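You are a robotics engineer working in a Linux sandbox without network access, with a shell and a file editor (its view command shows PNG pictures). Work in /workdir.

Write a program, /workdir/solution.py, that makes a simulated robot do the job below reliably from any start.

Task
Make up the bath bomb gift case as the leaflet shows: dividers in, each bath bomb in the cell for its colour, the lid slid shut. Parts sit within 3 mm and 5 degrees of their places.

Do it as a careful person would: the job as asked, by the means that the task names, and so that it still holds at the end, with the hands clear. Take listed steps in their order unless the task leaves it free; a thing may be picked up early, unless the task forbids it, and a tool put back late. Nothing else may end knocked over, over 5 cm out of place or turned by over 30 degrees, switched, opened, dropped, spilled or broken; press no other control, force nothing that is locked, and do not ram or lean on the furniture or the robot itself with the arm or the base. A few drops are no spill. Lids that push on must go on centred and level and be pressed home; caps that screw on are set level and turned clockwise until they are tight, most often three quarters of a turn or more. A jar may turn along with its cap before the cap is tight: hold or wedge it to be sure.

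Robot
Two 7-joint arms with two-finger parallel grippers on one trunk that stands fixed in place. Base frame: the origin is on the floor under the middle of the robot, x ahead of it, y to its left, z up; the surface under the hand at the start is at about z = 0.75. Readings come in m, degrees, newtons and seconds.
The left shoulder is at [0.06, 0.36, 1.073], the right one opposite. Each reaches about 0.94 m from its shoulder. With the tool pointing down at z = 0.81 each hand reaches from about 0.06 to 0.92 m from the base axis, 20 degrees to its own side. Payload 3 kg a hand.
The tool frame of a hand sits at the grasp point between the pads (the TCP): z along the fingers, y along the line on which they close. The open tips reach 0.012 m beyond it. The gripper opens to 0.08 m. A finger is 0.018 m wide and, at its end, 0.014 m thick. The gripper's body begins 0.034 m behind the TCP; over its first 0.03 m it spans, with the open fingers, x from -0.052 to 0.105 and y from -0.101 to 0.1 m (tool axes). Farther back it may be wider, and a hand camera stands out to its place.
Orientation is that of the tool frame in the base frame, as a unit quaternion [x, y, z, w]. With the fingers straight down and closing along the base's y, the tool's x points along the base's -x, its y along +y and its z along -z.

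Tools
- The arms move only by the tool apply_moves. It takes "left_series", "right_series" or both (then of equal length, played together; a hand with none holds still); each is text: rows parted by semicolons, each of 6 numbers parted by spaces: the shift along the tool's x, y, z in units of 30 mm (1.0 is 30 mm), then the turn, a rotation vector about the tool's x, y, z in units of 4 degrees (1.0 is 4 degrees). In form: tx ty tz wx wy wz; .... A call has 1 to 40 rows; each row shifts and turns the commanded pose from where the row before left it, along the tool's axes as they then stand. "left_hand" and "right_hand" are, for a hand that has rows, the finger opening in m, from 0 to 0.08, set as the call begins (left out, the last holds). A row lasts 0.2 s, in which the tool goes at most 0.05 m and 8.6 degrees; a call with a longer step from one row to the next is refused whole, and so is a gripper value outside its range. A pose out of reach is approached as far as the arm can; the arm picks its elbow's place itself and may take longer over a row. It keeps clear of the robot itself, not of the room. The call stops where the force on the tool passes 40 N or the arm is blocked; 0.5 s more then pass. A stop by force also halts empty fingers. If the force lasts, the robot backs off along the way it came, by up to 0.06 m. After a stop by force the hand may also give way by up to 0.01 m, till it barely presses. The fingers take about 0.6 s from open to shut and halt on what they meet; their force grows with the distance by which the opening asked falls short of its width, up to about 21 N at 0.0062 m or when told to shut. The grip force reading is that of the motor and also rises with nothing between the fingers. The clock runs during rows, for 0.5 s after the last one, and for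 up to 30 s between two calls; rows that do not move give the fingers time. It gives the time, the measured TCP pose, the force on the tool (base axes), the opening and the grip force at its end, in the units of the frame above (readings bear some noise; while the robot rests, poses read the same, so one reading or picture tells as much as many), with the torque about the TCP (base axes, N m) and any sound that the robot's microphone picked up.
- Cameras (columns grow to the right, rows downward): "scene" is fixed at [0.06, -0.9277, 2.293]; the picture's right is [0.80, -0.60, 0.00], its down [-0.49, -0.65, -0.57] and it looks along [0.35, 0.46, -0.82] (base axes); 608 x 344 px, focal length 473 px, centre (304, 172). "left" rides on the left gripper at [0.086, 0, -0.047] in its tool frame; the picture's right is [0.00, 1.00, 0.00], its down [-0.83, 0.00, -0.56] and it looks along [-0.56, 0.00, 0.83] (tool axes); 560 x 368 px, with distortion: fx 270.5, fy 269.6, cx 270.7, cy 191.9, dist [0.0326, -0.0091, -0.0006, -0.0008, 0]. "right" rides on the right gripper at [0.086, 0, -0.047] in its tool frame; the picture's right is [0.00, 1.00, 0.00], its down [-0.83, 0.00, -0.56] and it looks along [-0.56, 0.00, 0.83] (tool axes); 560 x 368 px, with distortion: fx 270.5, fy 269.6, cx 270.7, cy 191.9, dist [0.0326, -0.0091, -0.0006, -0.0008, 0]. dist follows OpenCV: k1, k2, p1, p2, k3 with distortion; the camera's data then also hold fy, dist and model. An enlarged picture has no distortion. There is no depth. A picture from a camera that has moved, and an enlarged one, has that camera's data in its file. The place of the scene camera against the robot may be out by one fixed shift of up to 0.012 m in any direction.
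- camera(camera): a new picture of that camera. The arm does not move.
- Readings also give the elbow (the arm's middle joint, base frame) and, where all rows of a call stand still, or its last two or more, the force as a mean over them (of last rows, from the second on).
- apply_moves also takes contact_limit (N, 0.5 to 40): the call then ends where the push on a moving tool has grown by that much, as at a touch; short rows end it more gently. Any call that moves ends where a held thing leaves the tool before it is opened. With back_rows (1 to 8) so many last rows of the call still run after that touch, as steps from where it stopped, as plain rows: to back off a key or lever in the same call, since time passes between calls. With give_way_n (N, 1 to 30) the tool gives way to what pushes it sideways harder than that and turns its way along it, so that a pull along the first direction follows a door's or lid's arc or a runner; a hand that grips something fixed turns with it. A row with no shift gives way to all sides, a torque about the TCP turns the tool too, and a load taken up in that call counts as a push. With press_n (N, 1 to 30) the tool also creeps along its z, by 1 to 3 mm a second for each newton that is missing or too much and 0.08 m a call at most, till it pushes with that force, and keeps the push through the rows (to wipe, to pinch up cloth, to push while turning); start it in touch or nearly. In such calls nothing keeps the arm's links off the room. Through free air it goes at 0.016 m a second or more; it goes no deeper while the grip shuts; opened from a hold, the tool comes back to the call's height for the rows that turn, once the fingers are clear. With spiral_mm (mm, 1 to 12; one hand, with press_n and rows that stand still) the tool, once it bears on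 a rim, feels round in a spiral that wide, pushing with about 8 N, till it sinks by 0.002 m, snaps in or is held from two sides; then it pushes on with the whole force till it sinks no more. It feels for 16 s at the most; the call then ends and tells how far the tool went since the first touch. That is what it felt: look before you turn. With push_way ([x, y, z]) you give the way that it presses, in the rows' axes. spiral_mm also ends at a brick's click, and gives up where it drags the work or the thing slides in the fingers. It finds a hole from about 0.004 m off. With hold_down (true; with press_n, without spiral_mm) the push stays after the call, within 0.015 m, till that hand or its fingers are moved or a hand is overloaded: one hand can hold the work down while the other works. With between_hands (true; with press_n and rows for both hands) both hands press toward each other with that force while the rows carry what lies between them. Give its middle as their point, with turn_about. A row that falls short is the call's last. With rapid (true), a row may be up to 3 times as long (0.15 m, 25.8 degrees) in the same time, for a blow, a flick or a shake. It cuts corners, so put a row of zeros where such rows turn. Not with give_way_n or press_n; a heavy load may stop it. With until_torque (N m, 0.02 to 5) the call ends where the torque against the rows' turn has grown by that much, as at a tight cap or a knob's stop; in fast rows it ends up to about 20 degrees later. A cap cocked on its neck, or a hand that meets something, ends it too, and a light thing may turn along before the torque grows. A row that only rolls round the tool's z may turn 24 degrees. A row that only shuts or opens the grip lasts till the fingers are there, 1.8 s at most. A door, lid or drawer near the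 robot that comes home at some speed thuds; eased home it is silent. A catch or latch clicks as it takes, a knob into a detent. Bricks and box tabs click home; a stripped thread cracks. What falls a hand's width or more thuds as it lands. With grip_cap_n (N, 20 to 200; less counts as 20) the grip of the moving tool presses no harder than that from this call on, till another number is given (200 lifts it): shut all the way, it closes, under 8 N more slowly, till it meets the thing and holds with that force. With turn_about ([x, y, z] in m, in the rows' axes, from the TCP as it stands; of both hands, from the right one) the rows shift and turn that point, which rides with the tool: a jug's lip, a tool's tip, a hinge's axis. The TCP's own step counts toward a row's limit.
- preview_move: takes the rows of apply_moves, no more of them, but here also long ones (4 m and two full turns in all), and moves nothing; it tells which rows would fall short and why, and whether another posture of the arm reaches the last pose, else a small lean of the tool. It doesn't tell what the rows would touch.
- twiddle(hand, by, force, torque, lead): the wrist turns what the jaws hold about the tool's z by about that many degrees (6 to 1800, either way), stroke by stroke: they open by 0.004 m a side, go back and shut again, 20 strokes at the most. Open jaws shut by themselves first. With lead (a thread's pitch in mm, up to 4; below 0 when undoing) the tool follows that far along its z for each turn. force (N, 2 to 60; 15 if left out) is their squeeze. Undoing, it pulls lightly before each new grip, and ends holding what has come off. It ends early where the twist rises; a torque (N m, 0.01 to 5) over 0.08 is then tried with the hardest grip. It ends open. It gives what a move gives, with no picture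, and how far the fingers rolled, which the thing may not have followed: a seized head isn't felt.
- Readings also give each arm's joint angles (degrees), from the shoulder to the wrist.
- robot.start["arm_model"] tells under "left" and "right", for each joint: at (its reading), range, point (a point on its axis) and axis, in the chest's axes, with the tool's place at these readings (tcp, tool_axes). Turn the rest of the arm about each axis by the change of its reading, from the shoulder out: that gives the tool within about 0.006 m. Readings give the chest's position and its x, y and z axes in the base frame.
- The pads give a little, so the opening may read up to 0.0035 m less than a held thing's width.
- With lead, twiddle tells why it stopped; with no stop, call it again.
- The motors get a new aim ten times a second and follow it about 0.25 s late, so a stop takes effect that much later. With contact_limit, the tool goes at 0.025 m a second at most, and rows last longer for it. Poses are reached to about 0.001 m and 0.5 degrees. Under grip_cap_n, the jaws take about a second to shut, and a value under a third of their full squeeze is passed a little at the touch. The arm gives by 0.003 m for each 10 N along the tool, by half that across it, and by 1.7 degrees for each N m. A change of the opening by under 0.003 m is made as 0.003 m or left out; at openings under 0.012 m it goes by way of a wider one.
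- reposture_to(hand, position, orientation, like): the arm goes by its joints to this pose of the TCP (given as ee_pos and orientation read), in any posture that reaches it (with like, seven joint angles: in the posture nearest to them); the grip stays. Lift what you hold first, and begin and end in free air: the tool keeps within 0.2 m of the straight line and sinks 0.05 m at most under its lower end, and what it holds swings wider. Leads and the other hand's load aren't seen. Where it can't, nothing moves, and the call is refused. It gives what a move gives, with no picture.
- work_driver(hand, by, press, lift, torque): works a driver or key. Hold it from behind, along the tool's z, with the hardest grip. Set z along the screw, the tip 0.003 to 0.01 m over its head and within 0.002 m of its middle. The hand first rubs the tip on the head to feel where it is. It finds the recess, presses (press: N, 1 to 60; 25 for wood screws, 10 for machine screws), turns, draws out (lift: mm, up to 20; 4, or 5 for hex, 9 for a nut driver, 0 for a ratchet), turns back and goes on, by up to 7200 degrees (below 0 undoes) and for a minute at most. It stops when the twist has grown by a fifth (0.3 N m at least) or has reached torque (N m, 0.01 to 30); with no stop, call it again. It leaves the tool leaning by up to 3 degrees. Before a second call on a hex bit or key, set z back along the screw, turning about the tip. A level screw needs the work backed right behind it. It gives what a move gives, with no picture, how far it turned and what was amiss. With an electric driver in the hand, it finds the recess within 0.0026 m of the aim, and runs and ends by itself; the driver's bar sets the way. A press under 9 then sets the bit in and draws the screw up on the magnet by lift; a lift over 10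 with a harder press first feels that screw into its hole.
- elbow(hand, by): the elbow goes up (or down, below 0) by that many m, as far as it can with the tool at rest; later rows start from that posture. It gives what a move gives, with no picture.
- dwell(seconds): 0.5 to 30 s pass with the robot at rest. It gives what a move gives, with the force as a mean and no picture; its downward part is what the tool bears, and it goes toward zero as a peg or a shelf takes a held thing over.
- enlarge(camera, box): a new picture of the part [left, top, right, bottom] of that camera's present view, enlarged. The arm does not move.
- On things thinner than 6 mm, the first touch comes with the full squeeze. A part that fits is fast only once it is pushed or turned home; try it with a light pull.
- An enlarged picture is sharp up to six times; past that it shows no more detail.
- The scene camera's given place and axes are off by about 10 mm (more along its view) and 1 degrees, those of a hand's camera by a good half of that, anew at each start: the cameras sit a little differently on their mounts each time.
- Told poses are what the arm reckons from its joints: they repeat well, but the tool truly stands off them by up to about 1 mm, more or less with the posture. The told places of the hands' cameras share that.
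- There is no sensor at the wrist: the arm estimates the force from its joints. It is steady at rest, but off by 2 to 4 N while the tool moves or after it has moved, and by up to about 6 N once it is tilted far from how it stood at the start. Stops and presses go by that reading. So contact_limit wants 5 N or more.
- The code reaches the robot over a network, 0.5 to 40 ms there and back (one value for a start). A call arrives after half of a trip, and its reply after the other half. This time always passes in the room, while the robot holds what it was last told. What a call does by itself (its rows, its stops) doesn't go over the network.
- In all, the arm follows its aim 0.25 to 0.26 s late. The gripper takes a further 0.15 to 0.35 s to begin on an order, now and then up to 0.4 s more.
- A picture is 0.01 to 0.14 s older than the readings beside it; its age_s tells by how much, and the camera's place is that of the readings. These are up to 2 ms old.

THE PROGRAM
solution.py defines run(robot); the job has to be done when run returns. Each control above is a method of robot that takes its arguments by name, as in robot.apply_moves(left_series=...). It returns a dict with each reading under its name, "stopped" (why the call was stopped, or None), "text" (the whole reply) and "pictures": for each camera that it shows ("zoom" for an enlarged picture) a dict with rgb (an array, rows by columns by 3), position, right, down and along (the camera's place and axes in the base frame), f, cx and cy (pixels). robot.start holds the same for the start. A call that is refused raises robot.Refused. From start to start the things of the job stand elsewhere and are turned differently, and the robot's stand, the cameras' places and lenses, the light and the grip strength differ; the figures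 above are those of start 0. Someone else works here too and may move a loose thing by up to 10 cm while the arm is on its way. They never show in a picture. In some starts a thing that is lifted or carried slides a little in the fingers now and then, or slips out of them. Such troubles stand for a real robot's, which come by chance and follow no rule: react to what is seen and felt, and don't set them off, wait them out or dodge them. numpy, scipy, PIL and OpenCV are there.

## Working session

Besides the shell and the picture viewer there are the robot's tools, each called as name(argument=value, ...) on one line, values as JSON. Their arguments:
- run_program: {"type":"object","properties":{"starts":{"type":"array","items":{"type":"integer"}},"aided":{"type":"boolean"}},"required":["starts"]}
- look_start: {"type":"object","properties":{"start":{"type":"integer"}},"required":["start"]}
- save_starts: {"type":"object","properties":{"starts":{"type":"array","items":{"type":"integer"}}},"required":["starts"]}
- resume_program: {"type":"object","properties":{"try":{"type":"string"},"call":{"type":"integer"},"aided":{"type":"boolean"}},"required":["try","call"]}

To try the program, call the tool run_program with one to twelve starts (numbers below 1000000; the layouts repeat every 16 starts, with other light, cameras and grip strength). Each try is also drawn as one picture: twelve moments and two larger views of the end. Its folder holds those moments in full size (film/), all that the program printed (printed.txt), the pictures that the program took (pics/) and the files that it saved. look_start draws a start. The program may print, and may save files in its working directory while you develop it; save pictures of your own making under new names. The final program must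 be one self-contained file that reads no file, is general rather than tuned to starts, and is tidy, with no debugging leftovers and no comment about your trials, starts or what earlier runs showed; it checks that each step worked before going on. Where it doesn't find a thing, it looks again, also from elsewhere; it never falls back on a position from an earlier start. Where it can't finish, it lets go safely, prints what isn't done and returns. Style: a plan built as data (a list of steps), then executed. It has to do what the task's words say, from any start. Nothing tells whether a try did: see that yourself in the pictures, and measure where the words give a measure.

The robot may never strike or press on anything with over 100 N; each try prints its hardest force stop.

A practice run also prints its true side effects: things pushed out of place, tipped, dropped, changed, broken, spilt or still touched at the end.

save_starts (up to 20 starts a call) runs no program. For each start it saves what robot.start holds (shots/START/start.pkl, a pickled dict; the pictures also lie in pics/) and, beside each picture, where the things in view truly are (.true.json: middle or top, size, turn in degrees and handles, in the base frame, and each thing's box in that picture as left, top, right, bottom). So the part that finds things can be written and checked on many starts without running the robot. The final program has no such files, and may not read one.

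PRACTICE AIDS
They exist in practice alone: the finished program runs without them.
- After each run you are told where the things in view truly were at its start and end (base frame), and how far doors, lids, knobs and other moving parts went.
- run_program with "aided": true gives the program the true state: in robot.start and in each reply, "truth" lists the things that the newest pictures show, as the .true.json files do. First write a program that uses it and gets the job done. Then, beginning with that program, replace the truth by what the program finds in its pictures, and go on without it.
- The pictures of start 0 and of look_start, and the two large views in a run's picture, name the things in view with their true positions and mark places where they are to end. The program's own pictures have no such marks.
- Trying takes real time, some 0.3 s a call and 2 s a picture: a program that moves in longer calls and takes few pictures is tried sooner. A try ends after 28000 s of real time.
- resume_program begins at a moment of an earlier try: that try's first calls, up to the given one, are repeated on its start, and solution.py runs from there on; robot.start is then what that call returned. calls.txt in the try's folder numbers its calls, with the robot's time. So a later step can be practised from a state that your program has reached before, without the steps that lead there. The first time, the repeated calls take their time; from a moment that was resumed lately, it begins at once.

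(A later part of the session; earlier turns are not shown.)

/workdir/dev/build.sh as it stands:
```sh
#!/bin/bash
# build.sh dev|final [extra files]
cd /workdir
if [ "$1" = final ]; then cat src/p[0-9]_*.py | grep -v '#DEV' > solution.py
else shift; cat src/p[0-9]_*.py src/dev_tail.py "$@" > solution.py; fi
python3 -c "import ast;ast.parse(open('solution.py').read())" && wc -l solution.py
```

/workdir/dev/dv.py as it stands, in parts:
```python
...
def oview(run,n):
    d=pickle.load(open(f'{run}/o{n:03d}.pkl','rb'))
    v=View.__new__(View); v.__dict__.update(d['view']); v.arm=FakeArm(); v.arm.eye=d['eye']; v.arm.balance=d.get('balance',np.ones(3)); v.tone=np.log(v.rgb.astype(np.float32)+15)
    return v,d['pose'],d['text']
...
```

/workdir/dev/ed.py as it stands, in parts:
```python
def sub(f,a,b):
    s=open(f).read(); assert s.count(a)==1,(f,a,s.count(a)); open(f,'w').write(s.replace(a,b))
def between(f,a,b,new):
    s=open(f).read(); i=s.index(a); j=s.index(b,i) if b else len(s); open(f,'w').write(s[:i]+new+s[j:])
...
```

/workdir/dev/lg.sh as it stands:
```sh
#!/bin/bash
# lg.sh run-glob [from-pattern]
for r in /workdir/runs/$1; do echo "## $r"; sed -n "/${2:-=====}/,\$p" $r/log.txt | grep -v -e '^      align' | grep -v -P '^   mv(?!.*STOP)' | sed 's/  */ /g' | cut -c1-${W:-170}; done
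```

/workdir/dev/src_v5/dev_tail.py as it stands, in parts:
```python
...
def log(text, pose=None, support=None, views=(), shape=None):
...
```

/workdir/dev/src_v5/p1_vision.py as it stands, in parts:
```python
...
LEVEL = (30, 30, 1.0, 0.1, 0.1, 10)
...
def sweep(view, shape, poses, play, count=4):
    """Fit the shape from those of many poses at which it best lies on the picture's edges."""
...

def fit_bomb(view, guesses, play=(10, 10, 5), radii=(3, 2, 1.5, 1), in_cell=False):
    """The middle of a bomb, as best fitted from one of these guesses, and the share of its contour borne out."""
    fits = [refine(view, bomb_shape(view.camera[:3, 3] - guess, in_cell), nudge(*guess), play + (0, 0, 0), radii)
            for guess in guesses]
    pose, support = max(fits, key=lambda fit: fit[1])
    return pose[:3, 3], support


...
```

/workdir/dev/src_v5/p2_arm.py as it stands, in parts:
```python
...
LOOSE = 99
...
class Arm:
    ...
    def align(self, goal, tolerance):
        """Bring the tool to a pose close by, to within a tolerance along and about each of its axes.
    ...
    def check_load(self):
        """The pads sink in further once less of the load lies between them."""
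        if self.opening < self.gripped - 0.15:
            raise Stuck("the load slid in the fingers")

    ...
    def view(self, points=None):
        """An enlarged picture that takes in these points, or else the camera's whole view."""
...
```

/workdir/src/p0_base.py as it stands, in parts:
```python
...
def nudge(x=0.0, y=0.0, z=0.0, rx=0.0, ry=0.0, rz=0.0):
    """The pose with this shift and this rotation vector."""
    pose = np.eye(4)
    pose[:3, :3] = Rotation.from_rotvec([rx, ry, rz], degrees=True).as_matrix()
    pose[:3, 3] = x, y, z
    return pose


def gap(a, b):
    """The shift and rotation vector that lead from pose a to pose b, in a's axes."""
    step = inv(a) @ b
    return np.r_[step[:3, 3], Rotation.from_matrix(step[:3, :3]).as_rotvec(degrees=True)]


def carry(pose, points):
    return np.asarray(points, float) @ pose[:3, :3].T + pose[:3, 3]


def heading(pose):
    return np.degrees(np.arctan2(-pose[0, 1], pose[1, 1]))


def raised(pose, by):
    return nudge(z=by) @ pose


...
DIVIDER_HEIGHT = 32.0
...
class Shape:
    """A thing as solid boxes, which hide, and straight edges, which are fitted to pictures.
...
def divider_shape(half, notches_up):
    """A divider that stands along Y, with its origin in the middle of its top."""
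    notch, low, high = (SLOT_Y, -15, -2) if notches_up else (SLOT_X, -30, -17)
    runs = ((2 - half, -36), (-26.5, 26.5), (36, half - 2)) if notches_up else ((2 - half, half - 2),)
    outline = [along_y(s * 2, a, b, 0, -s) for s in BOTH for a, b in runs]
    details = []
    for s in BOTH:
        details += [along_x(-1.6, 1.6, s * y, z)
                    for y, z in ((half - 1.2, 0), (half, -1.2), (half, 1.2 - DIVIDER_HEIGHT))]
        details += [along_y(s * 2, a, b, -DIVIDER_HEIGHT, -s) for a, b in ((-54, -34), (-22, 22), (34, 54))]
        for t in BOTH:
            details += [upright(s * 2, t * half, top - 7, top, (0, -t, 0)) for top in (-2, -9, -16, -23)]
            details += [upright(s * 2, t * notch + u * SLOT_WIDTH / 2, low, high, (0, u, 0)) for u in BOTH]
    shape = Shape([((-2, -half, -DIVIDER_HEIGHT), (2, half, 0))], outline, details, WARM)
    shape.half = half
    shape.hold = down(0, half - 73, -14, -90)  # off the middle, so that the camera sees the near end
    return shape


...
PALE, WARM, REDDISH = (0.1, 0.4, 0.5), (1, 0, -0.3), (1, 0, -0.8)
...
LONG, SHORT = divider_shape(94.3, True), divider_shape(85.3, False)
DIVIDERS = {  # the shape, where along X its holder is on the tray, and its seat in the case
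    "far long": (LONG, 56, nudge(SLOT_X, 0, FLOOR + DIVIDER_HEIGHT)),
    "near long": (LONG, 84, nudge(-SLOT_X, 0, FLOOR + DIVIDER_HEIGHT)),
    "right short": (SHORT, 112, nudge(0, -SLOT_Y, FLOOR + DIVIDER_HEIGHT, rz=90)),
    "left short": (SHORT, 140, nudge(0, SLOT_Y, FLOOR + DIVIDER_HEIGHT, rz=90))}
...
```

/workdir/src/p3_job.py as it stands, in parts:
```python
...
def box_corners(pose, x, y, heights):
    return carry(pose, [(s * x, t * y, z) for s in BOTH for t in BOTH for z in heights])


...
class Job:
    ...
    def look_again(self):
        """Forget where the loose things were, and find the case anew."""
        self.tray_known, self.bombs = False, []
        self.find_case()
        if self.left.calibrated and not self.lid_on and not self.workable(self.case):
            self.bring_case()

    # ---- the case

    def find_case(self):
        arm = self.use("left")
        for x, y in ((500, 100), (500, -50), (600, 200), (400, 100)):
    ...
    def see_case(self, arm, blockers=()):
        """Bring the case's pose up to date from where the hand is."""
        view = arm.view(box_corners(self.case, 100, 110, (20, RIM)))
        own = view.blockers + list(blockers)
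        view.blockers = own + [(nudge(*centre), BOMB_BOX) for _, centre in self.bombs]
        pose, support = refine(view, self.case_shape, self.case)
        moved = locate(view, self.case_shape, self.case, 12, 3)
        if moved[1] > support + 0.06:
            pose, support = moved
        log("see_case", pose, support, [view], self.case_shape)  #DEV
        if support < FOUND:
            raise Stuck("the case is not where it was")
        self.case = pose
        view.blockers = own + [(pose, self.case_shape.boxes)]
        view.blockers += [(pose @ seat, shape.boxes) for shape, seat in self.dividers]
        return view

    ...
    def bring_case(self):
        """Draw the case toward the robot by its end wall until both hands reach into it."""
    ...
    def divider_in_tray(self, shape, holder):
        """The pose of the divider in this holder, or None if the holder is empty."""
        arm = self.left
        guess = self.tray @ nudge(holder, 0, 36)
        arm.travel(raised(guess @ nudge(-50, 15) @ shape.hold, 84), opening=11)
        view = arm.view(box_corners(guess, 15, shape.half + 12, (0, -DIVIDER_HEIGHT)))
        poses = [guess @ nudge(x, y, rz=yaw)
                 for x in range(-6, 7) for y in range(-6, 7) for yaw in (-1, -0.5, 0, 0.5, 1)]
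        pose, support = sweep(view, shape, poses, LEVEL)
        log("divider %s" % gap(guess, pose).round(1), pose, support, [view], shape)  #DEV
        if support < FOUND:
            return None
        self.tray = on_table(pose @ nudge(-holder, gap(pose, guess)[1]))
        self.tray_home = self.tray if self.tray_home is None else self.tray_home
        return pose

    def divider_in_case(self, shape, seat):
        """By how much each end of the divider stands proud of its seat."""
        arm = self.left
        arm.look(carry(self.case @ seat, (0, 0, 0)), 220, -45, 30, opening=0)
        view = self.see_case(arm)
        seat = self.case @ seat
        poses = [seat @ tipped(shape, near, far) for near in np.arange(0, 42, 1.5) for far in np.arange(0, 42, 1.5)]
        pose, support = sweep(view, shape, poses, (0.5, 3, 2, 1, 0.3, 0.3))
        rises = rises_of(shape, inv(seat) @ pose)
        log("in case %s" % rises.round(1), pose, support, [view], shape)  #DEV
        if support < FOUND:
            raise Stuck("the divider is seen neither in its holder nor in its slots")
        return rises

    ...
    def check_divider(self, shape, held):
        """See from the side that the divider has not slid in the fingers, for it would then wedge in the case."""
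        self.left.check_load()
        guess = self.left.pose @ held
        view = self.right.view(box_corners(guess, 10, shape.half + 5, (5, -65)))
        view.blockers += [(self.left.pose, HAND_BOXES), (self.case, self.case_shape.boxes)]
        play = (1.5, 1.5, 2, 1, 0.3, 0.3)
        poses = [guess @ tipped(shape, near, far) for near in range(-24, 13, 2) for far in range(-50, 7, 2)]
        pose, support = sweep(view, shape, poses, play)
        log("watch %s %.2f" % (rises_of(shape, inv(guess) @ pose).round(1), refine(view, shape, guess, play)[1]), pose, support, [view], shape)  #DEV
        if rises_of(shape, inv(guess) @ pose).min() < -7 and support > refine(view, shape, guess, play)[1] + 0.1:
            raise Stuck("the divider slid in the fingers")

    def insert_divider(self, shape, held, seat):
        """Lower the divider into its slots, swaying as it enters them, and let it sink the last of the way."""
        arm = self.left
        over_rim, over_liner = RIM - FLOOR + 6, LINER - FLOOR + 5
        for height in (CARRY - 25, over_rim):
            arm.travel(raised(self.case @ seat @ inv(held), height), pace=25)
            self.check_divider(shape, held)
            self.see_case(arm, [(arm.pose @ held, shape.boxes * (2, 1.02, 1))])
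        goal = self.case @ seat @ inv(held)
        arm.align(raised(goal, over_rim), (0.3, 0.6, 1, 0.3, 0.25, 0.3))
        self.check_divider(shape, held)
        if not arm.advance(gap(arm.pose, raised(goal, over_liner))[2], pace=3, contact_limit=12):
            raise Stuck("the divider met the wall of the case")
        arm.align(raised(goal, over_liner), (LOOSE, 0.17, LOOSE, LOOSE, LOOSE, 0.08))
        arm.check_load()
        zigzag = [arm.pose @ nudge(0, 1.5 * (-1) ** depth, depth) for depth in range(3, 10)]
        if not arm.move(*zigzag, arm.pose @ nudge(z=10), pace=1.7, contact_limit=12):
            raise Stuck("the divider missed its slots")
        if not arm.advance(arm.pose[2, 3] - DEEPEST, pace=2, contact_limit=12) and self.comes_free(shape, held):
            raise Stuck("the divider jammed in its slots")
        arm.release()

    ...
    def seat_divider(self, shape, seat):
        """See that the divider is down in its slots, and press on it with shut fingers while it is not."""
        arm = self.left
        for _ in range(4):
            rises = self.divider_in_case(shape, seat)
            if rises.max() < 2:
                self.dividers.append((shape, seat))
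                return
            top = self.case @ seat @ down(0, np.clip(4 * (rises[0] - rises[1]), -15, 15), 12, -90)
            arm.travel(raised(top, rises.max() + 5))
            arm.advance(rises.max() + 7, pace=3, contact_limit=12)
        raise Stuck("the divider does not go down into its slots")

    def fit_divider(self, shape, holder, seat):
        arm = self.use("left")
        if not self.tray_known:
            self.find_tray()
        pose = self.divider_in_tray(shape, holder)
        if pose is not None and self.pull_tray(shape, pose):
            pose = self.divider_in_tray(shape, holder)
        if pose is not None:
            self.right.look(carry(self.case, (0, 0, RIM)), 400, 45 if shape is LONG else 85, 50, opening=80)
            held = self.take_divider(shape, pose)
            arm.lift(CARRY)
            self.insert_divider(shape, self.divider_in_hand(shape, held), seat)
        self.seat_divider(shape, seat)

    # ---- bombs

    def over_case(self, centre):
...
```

```bash
cd /workdir; cp -r src dev/src_v6; python3 - <<'E'
exec(open('/workdir/dev/ed.py').read())
sub(p0,'''    shape = Shape([((-2, -half, -DIVIDER_HEIGHT), (2, half, 0))], outline, details, WARM)
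    shape.half = half
''','''    boxes = [((-2, -half, -DIVIDER_HEIGHT), (2, half, 0))]
    shape = Shape(boxes, outline, details, WARM)
    shape.on_grey = Shape(boxes, outline, details, REDDISH)
    shape.half = half
''')
sub(p1,'''def fit_bomb(''','''def fit_standing(view, shape, guess):
    """A divider in its holder, in which it may have been shifted lengthwise and may lean."""
    poses = [guess @ nudge(x, y, rz=yaw) for x in range(-7, 8) for y in (-4, 0, 4) for yaw in (-1, -0.5, 0, 0.5, 1)]
    line = sweep(view, shape, poses, LEVEL)[0]
    poses = [line @ nudge(y=y) for y in range(-25, 26)]
    straight = sweep(view, shape, poses, LEVEL)
    poses = [pose @ nudge(ry=lean) for pose in poses for lean in np.arange(-9, 9.1, 1.5)]
    leaning = sweep(view, shape, poses, (30, 30, 1, 0.1, 3, 10), count=6)
    pose, support = leaning if leaning[1] > straight[1] + 0.08 else straight
    middle = carry(pose, (0, 0, -DIVIDER_HEIGHT / 2))
    return nudge(*middle, rz=heading(pose)) @ nudge(z=DIVIDER_HEIGHT / 2), support


def fit_bomb(''')
between(p3,"        view = arm.view(box_corners(guess, 15, shape.half + 12","        log(\"divider %s\"",'''        view = arm.view(box_corners(guess, 15, shape.half + 12, (0, -DIVIDER_HEIGHT)))
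        pose, support = fit_standing(view, shape.on_grey, guess)
''')
E
sed -n '/def divider_in_tray/,/return pose/p' src/p3_job.py; cat dev/ed.py
cat > dev/t_len.py <<'E'
exec(open('/workdir/dev/dv.py').read())
import re,os
from multiprocessing import Pool
cv2.setNumThreads(1)
items=[]
for r in sorted(glob.glob('/workdir/runs/0[2-9]*_start*')):
    if not os.path.exists(r+'/log.txt') or 'start71' in r and r[-11:-8]>'031': continue
    kind=None
    for l in open(r+'/log.txt'):
        if l.startswith('====='): kind='long' if 'long' in l else 'short'
        m=re.match(r'divider \[(.*?)\].*sup ([\d.]+)\s+#(\d+)',l)
        if m: items.append((r,int(m.group(3)),kind,float(m.group(2)),[float(a) for a in m.group(1).split()]))
print(len(items))
def f(it):
    r,n,kind,sup,g=it
    try: v,pose,text=oview(r,n)
    except Exception as e: return None
    shape=LONG if kind=='long' else SHORT
    t=time.process_time()
    c=fit_standing(v,shape.on_grey,pose@inv(nudge(*g)))
    t2=time.process_time()-t
    return r[-11:],n,kind,sup,c[1],*gap(pose,c[0])[[0,1,2,5]],t2
with Pool(os.cpu_count()) as p: R=[x for x in p.map(f,items) if x]
A=np.array([x[3:] for x in R if x[3]>0.5])
print('pct\n',np.percentile(A,[0,1,5,50,95,99,100],axis=0).round(2))
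for x in R:
    if abs(x[6])>0.3 or x[4]<0.7 or abs(x[5])>0.4: print(x[:3],np.round(x[3:],2))
E
time python3 dev/t_len.py
```

```text
    def divider_in_tray(self, shape, holder):
        """The pose of the divider in this holder, or None if the holder is empty."""
        arm = self.left
        guess = self.tray @ nudge(holder, 0, 36)
        arm.travel(raised(guess @ nudge(-50, 15) @ shape.hold, 84), opening=11)
        view = arm.view(box_corners(guess, 15, shape.half + 12, (0, -DIVIDER_HEIGHT)))
        pose, support = fit_standing(view, shape.on_grey, guess)
        log("divider %s" % gap(guess, pose).round(1), pose, support, [view], shape)  #DEV
        if support < FOUND:
            return None
        self.tray = on_table(pose @ nudge(-holder, gap(pose, guess)[1]))
        self.tray_home = self.tray if self.tray_home is None else self.tray_home
        return pose

def sub(f,a,b):
    s=open(f).read(); assert s.count(a)==1,(f,a,s.count(a)); open(f,'w').write(s.replace(a,b))
def between(f,a,b,new):
    s=open(f).read(); i=s.index(a); j=s.index(b,i) if b else len(s); open(f,'w').write(s[:i]+new+s[j:])
p0,p1,p2,p3,p4=['/workdir/src/'+n for n in ('p0_base.py','p1_vision.py','p2_arm.py','p3_job.py','p4_plan.py')]
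505
pct
 [[  0.65   0.7   -1.47 -15.41  -0.43  -0.06   0.41]
 [  0.69   0.73  -0.21  -2.46  -0.31  -0.04   0.41]
 [  0.79   0.76  -0.04  -0.11  -0.24  -0.02   0.43]
 [  0.85   0.86   0.04  -0.02  -0.08  -0.     0.49]
 [  0.92   0.93   0.14   0.06   0.09   0.04   0.6 ]
 [  0.93   0.94   1.48   0.13   0.28   0.08   0.62]
 [  0.94   0.95   2.5    0.61   0.47   0.21   0.64]]
('021_start34', 20, 'long') [ 0.71  0.91  0.08 -2.07 -0.14  0.    0.56]
('021_start34', 27, 'short') [ 0.65  0.92  2.5  -0.26  0.24  0.21  0.57]
('021_start34', 33, 'short') [  0.26   0.33  -0.11 -12.3   -0.04  -0.38   0.54]
('021_start34', 36, 'short') [  0.19   0.33   0.7  -16.74  -0.06   1.75   0.59]
('021_start34', 39, 'short') [  0.22   0.35   0.6  -19.41   0.01   2.05   0.45]
('021_start34', 42, 'short') [  0.26   0.32  -0.1  -18.65  -0.03  -0.27   0.6 ]
('022_start41', 15, 'long') [ 0.19  0.23  0.45  1.4  -0.    0.29  0.44]
('025_start16', 29, 'long') [ 0.81  0.73 -0.07 -2.    0.05  0.    0.45]
('025_start16', 30, 'long') [ 0.8   0.76 -0.03 -2.39 -0.   -0.02  0.48]
('025_start16', 37, 'long') [ 0.81  0.76  0.11 -2.14 -0.27  0.    0.48]
('025_start20', 21, 'long') [ 0.71  0.86  1.45 -2.31 -0.03  0.03  0.47]
('025_start20', 27, 'short') [ 0.66  0.92  2.06 -0.26  0.06  0.01  0.46]
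('025_start26', 40, 'short') [ 0.69  0.88  1.91 -0.29 -0.06  0.02  0.47]
('028_start63', 21, 'long') [ 0.71  0.9   1.63 -0.21  0.08  0.03  0.47]
('030_start71', 21, 'long') [ 0.82  0.74 -1.47  0.61 -0.02  0.04  0.57]
('030_start80', 21, 'long') [ 0.73  0.85  1.67 -0.25  0.07  0.12  0.49]
('030_start80', 33, 'short') [ 0.69  0.93  1.47 -0.57 -0.03  0.07  0.52]
('036_start81', 31, 'long') [  0.27   0.27  -1.93 -11.23  -0.04  -0.07   0.43]
('036_start81', 37, 'long') [  0.3    0.28  -0.12 -15.37  -0.02  -0.39   0.43]
('036_start81', 43, 'long') [  0.26   0.29   2.49 -23.35  -0.04   1.73   0.42]
('036_start81', 49, 'long') [  0.31   0.29   2.35 -20.8   -0.06   1.32   0.42]
('041_start96', 33, 'short') [ 0.7   0.91  1.13 -3.68  0.05 -0.01  0.5 ]
('041_start96', 50, 'short') [ 0.75  0.91  0.19 -3.71 -0.43  0.03  0.46]
('041_start96', 61, 'short') [  0.68   0.9    0.07 -14.77  -0.18  -0.01   0.49]
('041_start96', 72, 'short') [  0.68   0.9    0.09 -14.69  -0.21  -0.     0.45]
('041_start96', 73, 'short') [  0.7    0.9    0.12 -15.41  -0.3   -0.01   0.45]
real	2m9.627s
user	4m8.242s
sys	0m6.693s
```

```bash
cd /workdir; python3 - <<'E'
exec(open('/workdir/dev/ed.py').read())
sub(p3,'''        arm.align(raised(goal, over_liner), (LOOSE, 0.17, LOOSE, LOOSE, LOOSE, 0.08))
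        arm.check_load()
''','''        arm.align(raised(goal, over_liner), (LOOSE, 0.17, LOOSE, LOOSE, LOOSE, 0.08))
        self.check_divider(shape, held)
''')
sub(p3,"for far in range(-50, 7, 2)]","for far in range(-50, 23, 2)]")
sub(p3,'''        view.blockers += [(pose @ seat, shape.boxes) for shape, seat in self.dividers]
        return view''','''        return view''')
sub(p3,'''        view = self.see_case(arm)
        seat = self.case @ seat
''','''        view = self.see_case(arm)
        view.blockers += [(self.case @ place, other.boxes) for other, place in self.dividers if place is not seat]
        seat = self.case @ seat
''')
sub(p3,'''                self.dividers.append((shape, seat))
                return
''','''                return
''')
sub(p3,'''        self.seat_divider(shape, seat)

''','''        self.seat_divider(shape, seat)
        self.dividers.append((shape, seat))

''')
sub(p3,'''        """Forget where the loose things were, and find the case anew."""''','''        """Forget where the loose things were, find the case anew, and see that no divider has been pulled up."""''')
sub(p3,'''            self.bring_case()

''','''            self.bring_case()
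        if len(self.dividers) < len(DIVIDERS):
            for divider in self.dividers:
                self.seat_divider(*divider)

''')
E
dev/build.sh dev dev/x12.py; cat dev/x12.py
```

```text
1366 solution.py
_cl = Arm.check_load
def _soft(self):
    try: _cl(self)
    except Stuck:
        note("OPENING says slid", self.opening, self.gripped)
        if self.pose[2, 3] < TABLE + 100: raise
Arm.check_load = _soft
PLAN = PLAN[:9]
```

run_program(starts=[96,20,26,80,97,98,99,100], aided=true)

```text
start 96: the program ran to its end; ended at 270 s after 219 calls; force stops 0; side effects: none; picture: runs/042_start96/film.png
truly, at the start (base frame, m): wooden gift case middle [0.753, -0.115, 0.781], turned -90.0 degrees; long divider middle [0.769, 0.165, 0.77], turned -90.0 degrees; short divider middle [0.825, 0.165, 0.77], turned -90.0 degrees; long divider middle [0.741, 0.165, 0.77], turned -90.0 degrees; short divider middle [0.797, 0.165, 0.77], turned -90.0 degrees; pink bath bomb middle [0.585, -0.283, 0.78], turned -90.0 degrees; pink bath bomb middle [0.584, -0.349, 0.78], turned -90.0 degrees; yellow bath bomb middle [0.584, -0.415, 0.78], turned -90.0 degrees; blue bath bomb middle [0.651, -0.283, 0.78], turned -90.0 degrees; yellow bath bomb middle [0.65, -0.349, 0.78], turned -90.0 degrees; pink bath bomb middle [0.65, -0.415, 0.78], turned -90.0 degrees; blue bath bomb middle [0.717, -0.283, 0.78], turned -90.0 degrees; blue bath bomb middle [0.716, -0.415, 0.78], turned 153.0 degrees; yellow bath bomb middle [0.689, -0.52, 0.772], turned 134.0 degrees; sliding lid middle [0.625, 0.168, 0.782], turned -90.0 degrees; grey kit tray middle [0.685, 0.165, 0.761], turned -90.0 degrees
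truly, at the end (base frame, m): wooden gift case middle [0.674, -0.114, 0.781], turned -90.0 degrees; long divider middle [0.646, -0.114, 0.771], turned -90.0 degrees; short divider middle [0.675, -0.083, 0.771], turned 0.0 degrees; long divider middle [0.703, -0.114, 0.771], turned -90.0 degrees; short divider middle [0.674, -0.145, 0.771], turned 0.0 degrees; pink bath bomb middle [0.585, -0.283, 0.78], turned -90.0 degrees; pink bath bomb middle [0.584, -0.349, 0.78], turned -90.0 degrees; yellow bath bomb middle [0.584, -0.415, 0.78], turned -90.0 degrees; blue bath bomb middle [0.651, -0.283, 0.78], turned -90.0 degrees; yellow bath bomb middle [0.65, -0.349, 0.78], turned -90.0 degrees; pink bath bomb middle [0.65, -0.415, 0.78], turned -90.0 degrees; blue bath bomb middle [0.717, -0.283, 0.78], turned -90.0 degrees; blue bath bomb middle [0.716, -0.415, 0.78], turned 153.0 degrees; yellow bath bomb middle [0.689, -0.52, 0.772], turned 134.0 degrees; sliding lid middle [0.592, 0.167, 0.782], turned -90.0 degrees; white kit tray middle [0.65, -0.349, 0.759], turned -90.0 degrees

start 20: the program ran to its end; ended at 401 s after 307 calls; force stops 0; side effects: none; picture: runs/042_start20/film.png
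truly, at the start (base frame, m): wooden gift case middle [0.727, 0.113, 0.781], turned -105.0 degrees; long divider middle [0.776, 0.397, 0.77], turned -91.0 degrees; short divider middle [0.832, 0.396, 0.77], turned -91.0 degrees; long divider middle [0.748, 0.398, 0.77], turned -91.0 degrees; short divider middle [0.804, 0.396, 0.77], turned -91.0 degrees; pink bath bomb middle [0.591, -0.081, 0.78], turned -87.0 degrees; pink bath bomb middle [0.595, -0.147, 0.78], turned -87.0 degrees; yellow bath bomb middle [0.599, -0.212, 0.78], turned -87.0 degrees; blue bath bomb middle [0.657, -0.077, 0.78], turned -87.0 degrees; yellow bath bomb middle [0.629, -0.312, 0.772], turned 105.0 degrees; pink bath bomb middle [0.665, -0.208, 0.78], turned -87.0 degrees; blue bath bomb middle [0.723, -0.073, 0.78], turned -87.0 degrees; blue bath bomb middle [0.727, -0.139, 0.78], turned -87.0 degrees; yellow bath bomb middle [0.748, -0.31, 0.772], turned -159.0 degrees; sliding lid middle [0.632, 0.403, 0.782], turned -91.0 degrees; white kit tray middle [0.661, -0.143, 0.759], turned -87.0 degrees
truly, at the end (base frame, m): wooden gift case middle [0.621, 0.112, 0.781], turned -90.0 degrees; long divider middle [0.593, 0.112, 0.771], turned -90.0 degrees; short divider middle [0.621, 0.143, 0.771], turned 0.0 degrees; long divider middle [0.649, 0.112, 0.771], turned -90.0 degrees; short divider middle [0.621, 0.081, 0.771], turned 0.0 degrees; pink bath bomb middle [0.591, -0.081, 0.78], turned -87.0 degrees; pink bath bomb middle [0.595, -0.147, 0.78], turned -87.0 degrees; yellow bath bomb middle [0.599, -0.212, 0.78], turned -87.0 degrees; blue bath bomb middle [0.657, -0.077, 0.78], turned -87.0 degrees; yellow bath bomb middle [0.629, -0.312, 0.772], turned 105.0 degrees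; pink bath bomb middle [0.665, -0.208, 0.78], turned -87.0 degrees; blue bath bomb middle [0.723, -0.073, 0.78], turned -87.0 degrees; blue bath bomb middle [0.727, -0.139, 0.78], turned -87.0 degrees; yellow bath bomb middle [0.748, -0.31, 0.772], turned -159.0 degrees; sliding lid middle [0.594, 0.402, 0.782], turned -91.0 degrees; grey kit tray middle [0.653, 0.399, 0.761], turned -91.0 degrees
fit the left short divider: the divider slid in the fingers
fit the left short divider: the divider slid in the fingers

start 26: the program ran to its end; ended at 260 s after 201 calls; force stops 0; side effects: none; picture: runs/042_start26/film.png
truly, at the start (base frame, m): wooden gift case middle [0.802, -0.096, 0.781], turned -92.0 degrees; long divider middle [0.869, 0.165, 0.77], turned -90.0 degrees; short divider middle [0.925, 0.165, 0.77], turned -90.0 degrees; long divider middle [0.841, 0.165, 0.77], turned -90.0 degrees; short divider middle [0.897, 0.165, 0.77], turned -90.0 degrees; pink bath bomb middle [0.648, -0.281, 0.78], turned -89.0 degrees; pink bath bomb middle [0.649, -0.347, 0.78], turned -89.0 degrees; yellow bath bomb middle [0.651, -0.413, 0.78], turned -89.0 degrees; blue bath bomb middle [0.714, -0.28, 0.78], turned -89.0 degrees; yellow bath bomb middle [0.715, -0.346, 0.78], turned -89.0 degrees; pink bath bomb middle [0.725, -0.493, 0.772], turned -154.0 degrees; blue bath bomb middle [0.78, -0.278, 0.78], turned -89.0 degrees; blue bath bomb middle [0.781, -0.344, 0.78], turned -89.0 degrees; yellow bath bomb middle [0.849, -0.512, 0.772], turned 169.0 degrees; sliding lid middle [0.725, 0.168, 0.782], turned -90.0 degrees; grey kit tray middle [0.785, 0.165, 0.761], turned -90.0 degrees
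truly, at the end (base frame, m): wooden gift case middle [0.686, -0.095, 0.781], turned -90.0 degrees; long divider middle [0.658, -0.095, 0.771], turned -90.0 degrees; short divider middle [0.686, -0.063, 0.771], turned 0.0 degrees; long divider middle [0.715, -0.094, 0.771], turned -90.0 degrees; short divider middle [0.687, -0.126, 0.771], turned 0.0 degrees; pink bath bomb middle [0.648, -0.281, 0.78], turned -89.0 degrees; pink bath bomb middle [0.649, -0.347, 0.78], turned -89.0 degrees; yellow bath bomb middle [0.651, -0.413, 0.78], turned -89.0 degrees; blue bath bomb middle [0.714, -0.28, 0.78], turned -89.0 degrees; yellow bath bomb middle [0.715, -0.346, 0.78], turned -89.0 degrees; pink bath bomb middle [0.725, -0.493, 0.772], turned -154.0 degrees; blue bath bomb middle [0.78, -0.278, 0.78], turned -89.0 degrees; blue bath bomb middle [0.781, -0.344, 0.78], turned -89.0 degrees; yellow bath bomb middle [0.849, -0.512, 0.772], turned 169.0 degrees; sliding lid middle [0.622, 0.167, 0.782], turned -90.0 degrees; white kit tray middle [0.715, -0.346, 0.759], turned -89.0 degrees

start 80: the program ran to its end; ended at 267 s after 213 calls; force stops 0; side effects: none; picture: runs/042_start80/film.png
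truly, at the start (base frame, m): wooden gift case middle [0.753, -0.115, 0.781], turned -90.0 degrees; long divider middle [0.769, 0.165, 0.77], turned -90.0 degrees; short divider middle [0.825, 0.165, 0.77], turned -90.0 degrees; long divider middle [0.741, 0.165, 0.77], turned -90.0 degrees; short divider middle [0.797, 0.165, 0.77], turned -90.0 degrees; pink bath bomb middle [0.584, -0.283, 0.78], turned -90.0 degrees; pink bath bomb middle [0.584, -0.349, 0.78], turned -90.0 degrees; yellow bath bomb middle [0.584, -0.415, 0.78], turned -90.0 degrees; blue bath bomb middle [0.65, -0.283, 0.78], turned -90.0 degrees; yellow bath bomb middle [0.65, -0.349, 0.78], turned -90.0 degrees; pink bath bomb middle [0.65, -0.415, 0.78], turned -90.0 degrees; blue bath bomb middle [0.716, -0.284, 0.78], turned -90.0 degrees; blue bath bomb middle [0.716, -0.416, 0.78], turned 153.0 degrees; yellow bath bomb middle [0.689, -0.521, 0.772], turned 134.0 degrees; sliding lid middle [0.625, 0.167, 0.782], turned -90.0 degrees; white kit tray middle [0.65, -0.349, 0.759], turned -90.0 degrees
truly, at the end (base frame, m): wooden gift case middle [0.673, -0.115, 0.781], turned -90.0 degrees; long divider middle [0.645, -0.115, 0.771], turned -90.0 degrees; short divider middle [0.673, -0.083, 0.771], turned 0.0 degrees; long divider middle [0.702, -0.115, 0.771], turned -90.0 degrees; short divider middle [0.673, -0.146, 0.771], turned 0.0 degrees; pink bath bomb middle [0.584, -0.283, 0.78], turned -90.0 degrees; pink bath bomb middle [0.584, -0.349, 0.78], turned -90.0 degrees; yellow bath bomb middle [0.584, -0.415, 0.78], turned -90.0 degrees; blue bath bomb middle [0.65, -0.283, 0.78], turned -90.0 degrees; yellow bath bomb middle [0.65, -0.349, 0.78], turned -90.0 degrees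; pink bath bomb middle [0.65, -0.415, 0.78], turned -90.0 degrees; blue bath bomb middle [0.716, -0.284, 0.78], turned -90.0 degrees; blue bath bomb middle [0.716, -0.416, 0.78], turned 153.0 degrees; yellow bath bomb middle [0.689, -0.521, 0.772], turned 134.0 degrees; sliding lid middle [0.591, 0.167, 0.782], turned -90.0 degrees; white kit tray middle [0.65, -0.349, 0.759], turned -90.0 degrees

start 97: the program ran to its end; ended at 273 s after 221 calls; force stops 0; side effects: none; picture: runs/042_start97/film.png
truly, at the start (base frame, m): wooden gift case middle [0.662, 0.093, 0.781], turned -92.0 degrees; long divider middle [0.715, 0.358, 0.77], turned -93.0 degrees; short divider middle [0.771, 0.355, 0.77], turned -93.0 degrees; long divider middle [0.687, 0.359, 0.77], turned -93.0 degrees; short divider middle [0.743, 0.357, 0.77], turned -93.0 degrees; pink bath bomb middle [0.513, -0.076, 0.78], turned -92.0 degrees; pink bath bomb middle [0.511, -0.142, 0.78], turned -92.0 degrees; yellow bath bomb middle [0.508, -0.207, 0.78], turned -92.0 degrees; blue bath bomb middle [0.579, -0.078, 0.78], turned -92.0 degrees; yellow bath bomb middle [0.576, -0.144, 0.78], turned -92.0 degrees; pink bath bomb middle [0.567, -0.289, 0.772], turned -28.0 degrees; blue bath bomb middle [0.645, -0.081, 0.78], turned -92.0 degrees; blue bath bomb middle [0.642, -0.147, 0.78], turned -92.0 degrees; yellow bath bomb middle [0.64, -0.213, 0.78], turned -92.0 degrees; sliding lid middle [0.572, 0.367, 0.782], turned -93.0 degrees; grey kit tray middle [0.632, 0.362, 0.761], turned -93.0 degrees
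truly, at the end (base frame, m): wooden gift case middle [0.637, 0.093, 0.781], turned -90.0 degrees; long divider middle [0.609, 0.094, 0.771], turned -90.0 degrees; short divider middle [0.637, 0.125, 0.771], turned 0.0 degrees; long divider middle [0.665, 0.093, 0.771], turned -90.0 degrees; short divider middle [0.637, 0.062, 0.771], turned 0.0 degrees; pink bath bomb middle [0.513, -0.076, 0.78], turned -92.0 degrees; pink bath bomb middle [0.511, -0.142, 0.78], turned -92.0 degrees; yellow bath bomb middle [0.508, -0.207, 0.78], turned -92.0 degrees; blue bath bomb middle [0.579, -0.078, 0.78], turned -92.0 degrees; yellow bath bomb middle [0.576, -0.144, 0.78], turned -92.0 degrees; pink bath bomb middle [0.567, -0.289, 0.772], turned -28.0 degrees; blue bath bomb middle [0.645, -0.081, 0.78], turned -92.0 degrees; blue bath bomb middle [0.642, -0.147, 0.78], turned -92.0 degrees; yellow bath bomb middle [0.64, -0.213, 0.78], turned -92.0 degrees; sliding lid middle [0.537, 0.367, 0.782], turned -93.0 degrees; grey kit tray middle [0.597, 0.362, 0.761], turned -93.0 degrees

start 98: the program ran to its end; ended at 277 s after 213 calls; force stops 0; side effects: none; picture: runs/042_start98/film.png
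truly, at the start (base frame, m): wooden gift case middle [0.76, 0.016, 0.781], turned -88.0 degrees; long divider middle [0.769, 0.265, 0.77], turned -90.0 degrees; short divider middle [0.825, 0.265, 0.77], turned -90.0 degrees; long divider middle [0.741, 0.265, 0.77], turned -90.0 degrees; short divider middle [0.797, 0.265, 0.77], turned -90.0 degrees; pink bath bomb middle [0.603, -0.179, 0.78], turned -89.0 degrees; pink bath bomb middle [0.605, -0.245, 0.78], turned -89.0 degrees; yellow bath bomb middle [0.606, -0.31, 0.78], turned -89.0 degrees; blue bath bomb middle [0.669, -0.177, 0.78], turned -89.0 degrees; yellow bath bomb middle [0.616, -0.412, 0.772], turned 32.0 degrees; pink bath bomb middle [0.734, -0.409, 0.772], turned -75.0 degrees; blue bath bomb middle [0.735, -0.175, 0.78], turned -89.0 degrees; blue bath bomb middle [0.737, -0.241, 0.78], turned -89.0 degrees; yellow bath bomb middle [0.738, -0.307, 0.78], turned -89.0 degrees; sliding lid middle [0.625, 0.267, 0.782], turned -90.0 degrees; white kit tray middle [0.671, -0.243, 0.759], turned -89.0 degrees
truly, at the end (base frame, m): wooden gift case middle [0.694, 0.016, 0.781], turned -90.0 degrees; long divider middle [0.666, 0.016, 0.771], turned -90.0 degrees; short divider middle [0.694, 0.048, 0.771], turned 0.0 degrees; long divider middle [0.722, 0.016, 0.771], turned -90.0 degrees; short divider middle [0.694, -0.015, 0.771], turned 0.0 degrees; pink bath bomb middle [0.603, -0.179, 0.78], turned -89.0 degrees; pink bath bomb middle [0.605, -0.245, 0.78], turned -89.0 degrees; yellow bath bomb middle [0.606, -0.31, 0.78], turned -89.0 degrees; blue bath bomb middle [0.669, -0.177, 0.78], turned -89.0 degrees; yellow bath bomb middle [0.616, -0.412, 0.772], turned 32.0 degrees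; pink bath bomb middle [0.734, -0.409, 0.772], turned -75.0 degrees; blue bath bomb middle [0.735, -0.175, 0.78], turned -89.0 degrees; blue bath bomb middle [0.737, -0.241, 0.78], turned -89.0 degrees; yellow bath bomb middle [0.738, -0.307, 0.78], turned -89.0 degrees; sliding lid middle [0.59, 0.267, 0.782], turned -90.0 degrees; grey kit tray middle [0.65, 0.265, 0.761], turned -90.0 degrees

start 99: the program ran to its end; ended at 258 s after 201 calls; force stops 0; side effects: none; picture: runs/042_start99/film.png
truly, at the start (base frame, m): wooden gift case middle [0.7, 0.05, 0.781], turned -90.0 degrees; long divider middle [0.763, 0.339, 0.77], turned -81.0 degrees; short divider middle [0.818, 0.348, 0.77], turned -81.0 degrees; long divider middle [0.735, 0.334, 0.77], turned -81.0 degrees; short divider middle [0.791, 0.343, 0.77], turned -81.0 degrees; pink bath bomb middle [0.562, -0.115, 0.78], turned -95.0 degrees; pink bath bomb middle [0.556, -0.181, 0.78], turned -95.0 degrees; yellow bath bomb middle [0.549, -0.247, 0.78], turned -95.0 degrees; blue bath bomb middle [0.627, -0.121, 0.78], turned -95.0 degrees; yellow bath bomb middle [0.621, -0.187, 0.78], turned -95.0 degrees; pink bath bomb middle [0.618, -0.338, 0.772], turned -9.0 degrees; blue bath bomb middle [0.693, -0.128, 0.78], turned -95.0 degrees; blue bath bomb middle [0.687, -0.193, 0.78], turned -95.0 degrees; yellow bath bomb middle [0.681, -0.259, 0.78], turned -95.0 degrees; sliding lid middle [0.621, 0.318, 0.782], turned -81.0 degrees; white kit tray middle [0.621, -0.187, 0.759], turned -95.0 degrees
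truly, at the end (base frame, m): wooden gift case middle [0.67, 0.05, 0.781], turned -89.0 degrees; long divider middle [0.642, 0.049, 0.771], turned -89.0 degrees; short divider middle [0.67, 0.081, 0.771], turned 1.0 degrees; long divider middle [0.699, 0.05, 0.771], turned -89.0 degrees; short divider middle [0.671, 0.019, 0.771], turned 1.0 degrees; pink bath bomb middle [0.562, -0.115, 0.78], turned -95.0 degrees; pink bath bomb middle [0.556, -0.181, 0.78], turned -95.0 degrees; yellow bath bomb middle [0.549, -0.247, 0.78], turned -95.0 degrees; blue bath bomb middle [0.627, -0.121, 0.78], turned -95.0 degrees; yellow bath bomb middle [0.621, -0.187, 0.78], turned -95.0 degrees; pink bath bomb middle [0.618, -0.338, 0.772], turned -9.0 degrees; blue bath bomb middle [0.693, -0.128, 0.78], turned -95.0 degrees; blue bath bomb middle [0.687, -0.193, 0.78], turned -95.0 degrees; yellow bath bomb middle [0.681, -0.259, 0.78], turned -95.0 degrees; sliding lid middle [0.587, 0.315, 0.782], turned -80.0 degrees; grey kit tray middle [0.646, 0.323, 0.761], turned -80.0 degrees

start 100: the program ran to its end; ended at 262 s after 193 calls; force stops 0; side effects: none; picture: runs/042_start100/film.png
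truly, at the start (base frame, m): wooden gift case middle [0.727, 0.113, 0.781], turned -105.0 degrees; long divider middle [0.776, 0.397, 0.77], turned -91.0 degrees; short divider middle [0.832, 0.396, 0.77], turned -91.0 degrees; long divider middle [0.748, 0.398, 0.77], turned -91.0 degrees; short divider middle [0.804, 0.396, 0.77], turned -91.0 degrees; pink bath bomb middle [0.591, -0.081, 0.78], turned -87.0 degrees; pink bath bomb middle [0.595, -0.147, 0.78], turned -87.0 degrees; yellow bath bomb middle [0.599, -0.212, 0.78], turned -87.0 degrees; blue bath bomb middle [0.657, -0.077, 0.78], turned -87.0 degrees; yellow bath bomb middle [0.629, -0.312, 0.772], turned 105.0 degrees; pink bath bomb middle [0.665, -0.208, 0.78], turned -87.0 degrees; blue bath bomb middle [0.723, -0.073, 0.78], turned -87.0 degrees; blue bath bomb middle [0.727, -0.139, 0.78], turned -87.0 degrees; yellow bath bomb middle [0.748, -0.31, 0.772], turned -159.0 degrees; sliding lid middle [0.632, 0.403, 0.782], turned -91.0 degrees; grey kit tray middle [0.692, 0.399, 0.761], turned -91.0 degrees
truly, at the end (base frame, m): wooden gift case middle [0.621, 0.112, 0.781], turned -90.0 degrees; long divider middle [0.593, 0.112, 0.771], turned -90.0 degrees; short divider middle [0.621, 0.144, 0.771], turned 0.0 degrees; long divider middle [0.649, 0.112, 0.771], turned -90.0 degrees; short divider middle [0.621, 0.081, 0.771], turned 0.0 degrees; pink bath bomb middle [0.591, -0.081, 0.78], turned -87.0 degrees; pink bath bomb middle [0.595, -0.147, 0.78], turned -87.0 degrees; yellow bath bomb middle [0.599, -0.212, 0.78], turned -87.0 degrees; blue bath bomb middle [0.657, -0.077, 0.78], turned -87.0 degrees; yellow bath bomb middle [0.629, -0.312, 0.772], turned 105.0 degrees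; pink bath bomb middle [0.665, -0.208, 0.78], turned -87.0 degrees; blue bath bomb middle [0.723, -0.073, 0.78], turned -87.0 degrees; blue bath bomb middle [0.727, -0.139, 0.78], turned -87.0 degrees; yellow bath bomb middle [0.748, -0.31, 0.772], turned -159.0 degrees; sliding lid middle [0.597, 0.403, 0.782], turned -91.0 degrees; grey kit tray middle [0.656, 0.399, 0.761], turned -91.0 degrees
```

```bash
cd /workdir; W=150 dev/lg.sh '042_*20' 'left short' | head -70; cat dev/t_watch.py; for r in runs/042*; do grep -B0 -A0 '^watch' $r/log.txt | awk '{gsub(/[\[\]]/,"");print}' | awk '$7<830 {printf "%s/%s %s->%s | ", $2,$3,$4,$(NF-1)}'; echo; done
```

```text
## /workdir/runs/042_start20
===== fit the left short divider
divider [ 0.2 -0.2 0. 0. 0. 0. ] [797.15 395.3 786.02] yaw -0.98 sup 0.80 #045
 TRUTH in hand short divider [-11.0, 0.0, 17.0] 8
held [-0.19 0.94 0.41 0.07 0. -0. ] [795.86 395.32 905.21] yaw -0.74 sup 0.68 #046
OPENING says slid 3.5 3.8
watch [ -3.2 -26.4] 0.38 [621.58 144.24 887.45] yaw 89.55 sup 0.67 #047
STUCK the divider slid in the fingers
===== fit the left short divider
 mv l t=271.2 n=13 [796. 407.2 783.8] yaw -90.8 F [-0.5, 1.0, -0.1] open 3.5 20.3 STOP stopped in row 12 (left hand): the force on the tool changed by
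find_case [620.83 112.69 750.15] yaw 0.05 sup 0.98 #048
see_case [620.63 112.32 750.37] yaw 0.07 sup 0.98 #049
in case [-0.2 0.1] [648.78 112.35 787.33] yaw 0.04 sup 0.78 #050
see_case [620.66 112.24 750.03] yaw 0.01 sup 0.95 #051
in case [0.6 0.8] [592.45 112.49 787.72] yaw -0.14 sup 0.79 #052
see_case [620.63 111.94 750.21] yaw 0.04 sup 1.00 #053
in case [0.2 1. ] [620.28 80.53 787.82] yaw 90.04 sup 0.86 #054
tray [656.96 398.04 750.01] yaw -1.13 sup 0.89 #055
tray [656.64 398.15 750. ] yaw -1.09 sup 0.99 #056
divider [-1.4 -0.3 0. -0. 0. 0.4] [795.24 395.19 786.06] yaw -0.74 sup 0.82 #057
 TRUTH in hand short divider [-12.0, -0.0, 2.0] 0
 TRUTH in hand short divider [-10.0, 0.0, 22.0] 21
held [-0.23 0.37 -0.12 -0.19 0. 0.05] [794.08 395.31 903.82] yaw -1.13 sup 0.55 #058
OPENING says slid 3.5 3.8
watch [ 9.8 -51.7] 0.34 [627.1 142.3 882.72] yaw 90.01 sup 0.79 #059
STUCK the divider slid in the fingers
===== fit the left short divider
 mv l t=326.8 n=14 [794.6 408.3 785.1] yaw -91.1 F [-1.3, -0.7, -0.1] open 3.5 19.9 STOP stopped in row 13 (left hand): the force on the tool changed 
find_case [621.08 112.37 749.73] yaw 0.09 sup 0.98 #060
see_case [620.51 111.3 750.39] yaw -0.10 sup 0.97 #061
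in case [-0.4 0.7] [648.61 111.22 787.58] yaw -0.23 sup 0.76 #062
see_case [620.64 112.4 750.26] yaw 0.06 sup 0.96 #063
in case [1.4 0.2] [592.38 112.42 788.02] yaw 0.04 sup 0.80 #064
see_case [620.76 112.17 750.2 ] yaw 0.05 sup 0.99 #065
in case [1.4 0.5] [620.48 80.89 788.18] yaw 89.88 sup 0.87 #066
tray [654.53 398.35 750. ] yaw -1.18 sup 0.84 #067
tray [654.74 398.38 749.98] yaw -1.13 sup 0.89 #068
divider [-1. -2.8 -0.1 -0. -0. 0.1] [793.68 392.88 785.89] yaw -1.06 sup 0.82 #069
 TRUTH in hand short divider [-12.0, -0.0, 2.0] 0
held [-0.84 0.74 -0.01 0.3 -0. 0.19] [792.21 393.11 903.97] yaw -0.90 sup 0.91 #070
watch [1.7 1.7] 0.92 [621.83 142.83 903.03] yaw 90.06 sup 0.82 #071
see_case [620.7 112.11 750.25] yaw 0.07 sup 0.97 #072
watch [1.2 1.5] 0.76 [621.39 142.53 852.04] yaw 90.03 sup 0.76 #073
see_case [620.74 112.14 750.02] yaw 0.00 sup 0.95 #074
watch [1.4 1.3] 0.78 [620.79 142.89 852.23] yaw 90.10 sup 0.78 #075
watch [1.7 1.6] 0.84 [620.62 143.07 823.82] yaw 89.95 sup 0.77 #076
see_case [620.72 111.71 749.93] yaw 0.03 sup 0.96 #077
in case [1.3 0.4] [620.59 143.03 787.79] yaw 89.92 sup 0.87 #078
===== let go
===== take the hands clear
END wooden gift case [ 0. 0. 31.] -90.0 0
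END long divider [-28. 0. 21.] -90.0 0
END short divider [ 0. 31. 21.] 0.0 0
END long divider [28. 0. 21.] -90.0 0
END short divider [ 0. -31. 21.] 0.0 0
END pink bath bomb [ -30. -193. 30.] -87.0 0
END pink bath bomb [ -26. -259. 30.] -87.0 0
END yellow bath bomb [ -22. -324. 30.] -87.0 0
END blue bath bomb [ 36. -189. 30.] -87.0 0
END yellow bath bomb [ 8. -424. 22.] 105.0 0
END pink bath bomb [ 44. -320. 30.] -87.0 0
END blue bath bomb [ 102. -185. 30.] -87.0 0
END blue bath bomb [ 106. -251. 30.] -87.0 0
END yellow bath bomb [ 127. -422. 22.] -159.0 0
END sliding lid [-27. 290. 32.] -91.0 0
END grey kit tray [ 32. 287. 11.] -91.0 0
end
import sys,re,glob,numpy as np
rows=[]
for run in sorted(glob.glob('/workdir/runs/'+sys.argv[1])):
    L=open(run+'/log.txt').read().split('\n')
    for i,l in enumerate(L):
        m=re.match(r'watch \[([^\]]*)\] (\S+) .*sup (\S+)\s+#(\d+)',l)
        if m:
            r=[float(x) for x in m.group(1).split()]; e,b=float(m.group(2)),float(m.group(3)); rows.append((min(r),e,b))
            if min(r)<-5: print(run[-11:],m.group(4),r,e,b,L[i+1][:40] if 'STUCK' in L[i+1] else '')
        if 'OPENING' in l or 'STUCK' in l or re.search(r'TRUTH in hand.*divider.* ([2-9]|\d\d)$',l): print('   ',run[-11:],l.strip()[:100])
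rows=np.array(rows); print(len(rows),'expected support pct',np.percentile(rows[:,1],(0,2,10,50)).round(2))
/ ->-- | / ->-- | / ->-- | 2.9/0.3 0.73->0.74 | / ->-- | / ->-- | / ->-- | / ->-- | 4.4/-0.6 0.70->0.73 | / ->-- | / ->-- | / ->-- | / ->-- | 0.5/0.8 0.73->0.75 | / ->-- | / ->-- | / ->-- | / ->-- | 0.9/0.5 0.81->0.79 | 
/ ->-- | / ->-- | / ->-- | 6.6/1.3 0.61->0.66 | / ->-- | / ->-- | / ->-- | / ->-- | 6.5/1. 0.74->0.75 | / ->-- | / ->-- | / ->-- | / ->-- | 5.1/1.2 0.68->0.61 | / ->-- | / ->-- | / ->-- | / ->-- | / ->-- | / ->-- | 1.7/1.6 0.84->0.77 | 
/ ->-- | / ->-- | / ->-- | 0.4/-0.4 0.73->0.73 | / ->-- | / ->-- | / ->-- | / ->-- | 1.2/-0.3 0.72->0.74 | / ->-- | / ->-- | / ->-- | / ->-- | 0.2/0.5 0.78->0.78 | / ->-- | / ->-- | / ->-- | / ->-- | 0.5/0.6 0.81->0.82 | 
/ ->-- | / ->-- | / ->-- | 2.4/1.7 0.77->0.76 | / ->-- | / ->-- | / ->-- | / ->-- | 7.4/2.5 0.71->0.68 | / ->-- | / ->-- | / ->-- | / ->-- | 0.7/1.6 0.76->0.68 | / ->-- | / ->-- | / ->-- | / ->-- | 0.6/1.3 0.71->0.72 | 
/ ->-- | / ->-- | / ->-- | 0.5/-0.4 0.79->0.79 | / ->-- | / ->-- | / ->-- | / ->-- | 0.4/-0.1 0.74->0.73 | / ->-- | / ->-- | / ->-- | / ->-- | 0.1/0.2 0.74->0.74 | / ->-- | / ->-- | / ->-- | / ->-- | -0.2/-0.1 0.78->0.77 | 
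/ ->-- | / ->-- | / ->-- | 3.2/0.2 0.76->0.78 | / ->-- | / ->-- | / ->-- | / ->-- | 3.8/0.4 0.67->0.70 | / ->-- | / ->-- | / ->-- | / ->-- | 2.3/1.3 0.74->0.74 | / ->-- | / ->-- | / ->-- | / ->-- | 2.1/1.2 0.83->0.74 | 
/ ->-- | / ->-- | / ->-- | 1.5/0.5 0.73->0.66 | / ->-- | / ->-- | / ->-- | / ->-- | 7.2/0.2 0.70->0.72 | / ->-- | / ->-- | / ->-- | / ->-- | -0.1/0.2 0.72->0.72 | / ->-- | / ->-- | / ->-- | / ->-- | -0.3/0.1 0.80->0.80 | 
/ ->-- | / ->-- | / ->-- | 2.8/0.8 0.76->0.79 | / ->-- | / ->-- | / ->-- | / ->-- | 2./1.5 0.71->0.72 | / ->-- | / ->-- | / ->-- | / ->-- | 9.6/1. 0.64->0.68 | / ->-- | / ->-- | / ->-- | / ->-- | 0.6/1. 0.81->0.76 | 
```

```bash
cd /workdir; dev/build.sh dev; grep -h 'open 3.[0-9] ' runs/042_start20/log.txt | head -3; df -h /workdir | tail -1; du -sh runs
```

```text
1358 solution.py
   mv l t=64.8 n=5 [747.8 419.9 771.4] yaw -91.3 F [-0.1, 0.2, -0.9] open 3.8 20.0  
   mv l t=66.6 n=6 [713.2 419.2 771.5] yaw -91.1 F [1.9, 0.2, -1.0] open 3.8 20.3  
   mv l t=80.1 n=5 [712.6 417.1 772.3] yaw -91.1 F [1.1, -0.6, 1.0] open 3.8 19.8  
/dev/vda        252G   13G   69G  16% /
12G	runs
```

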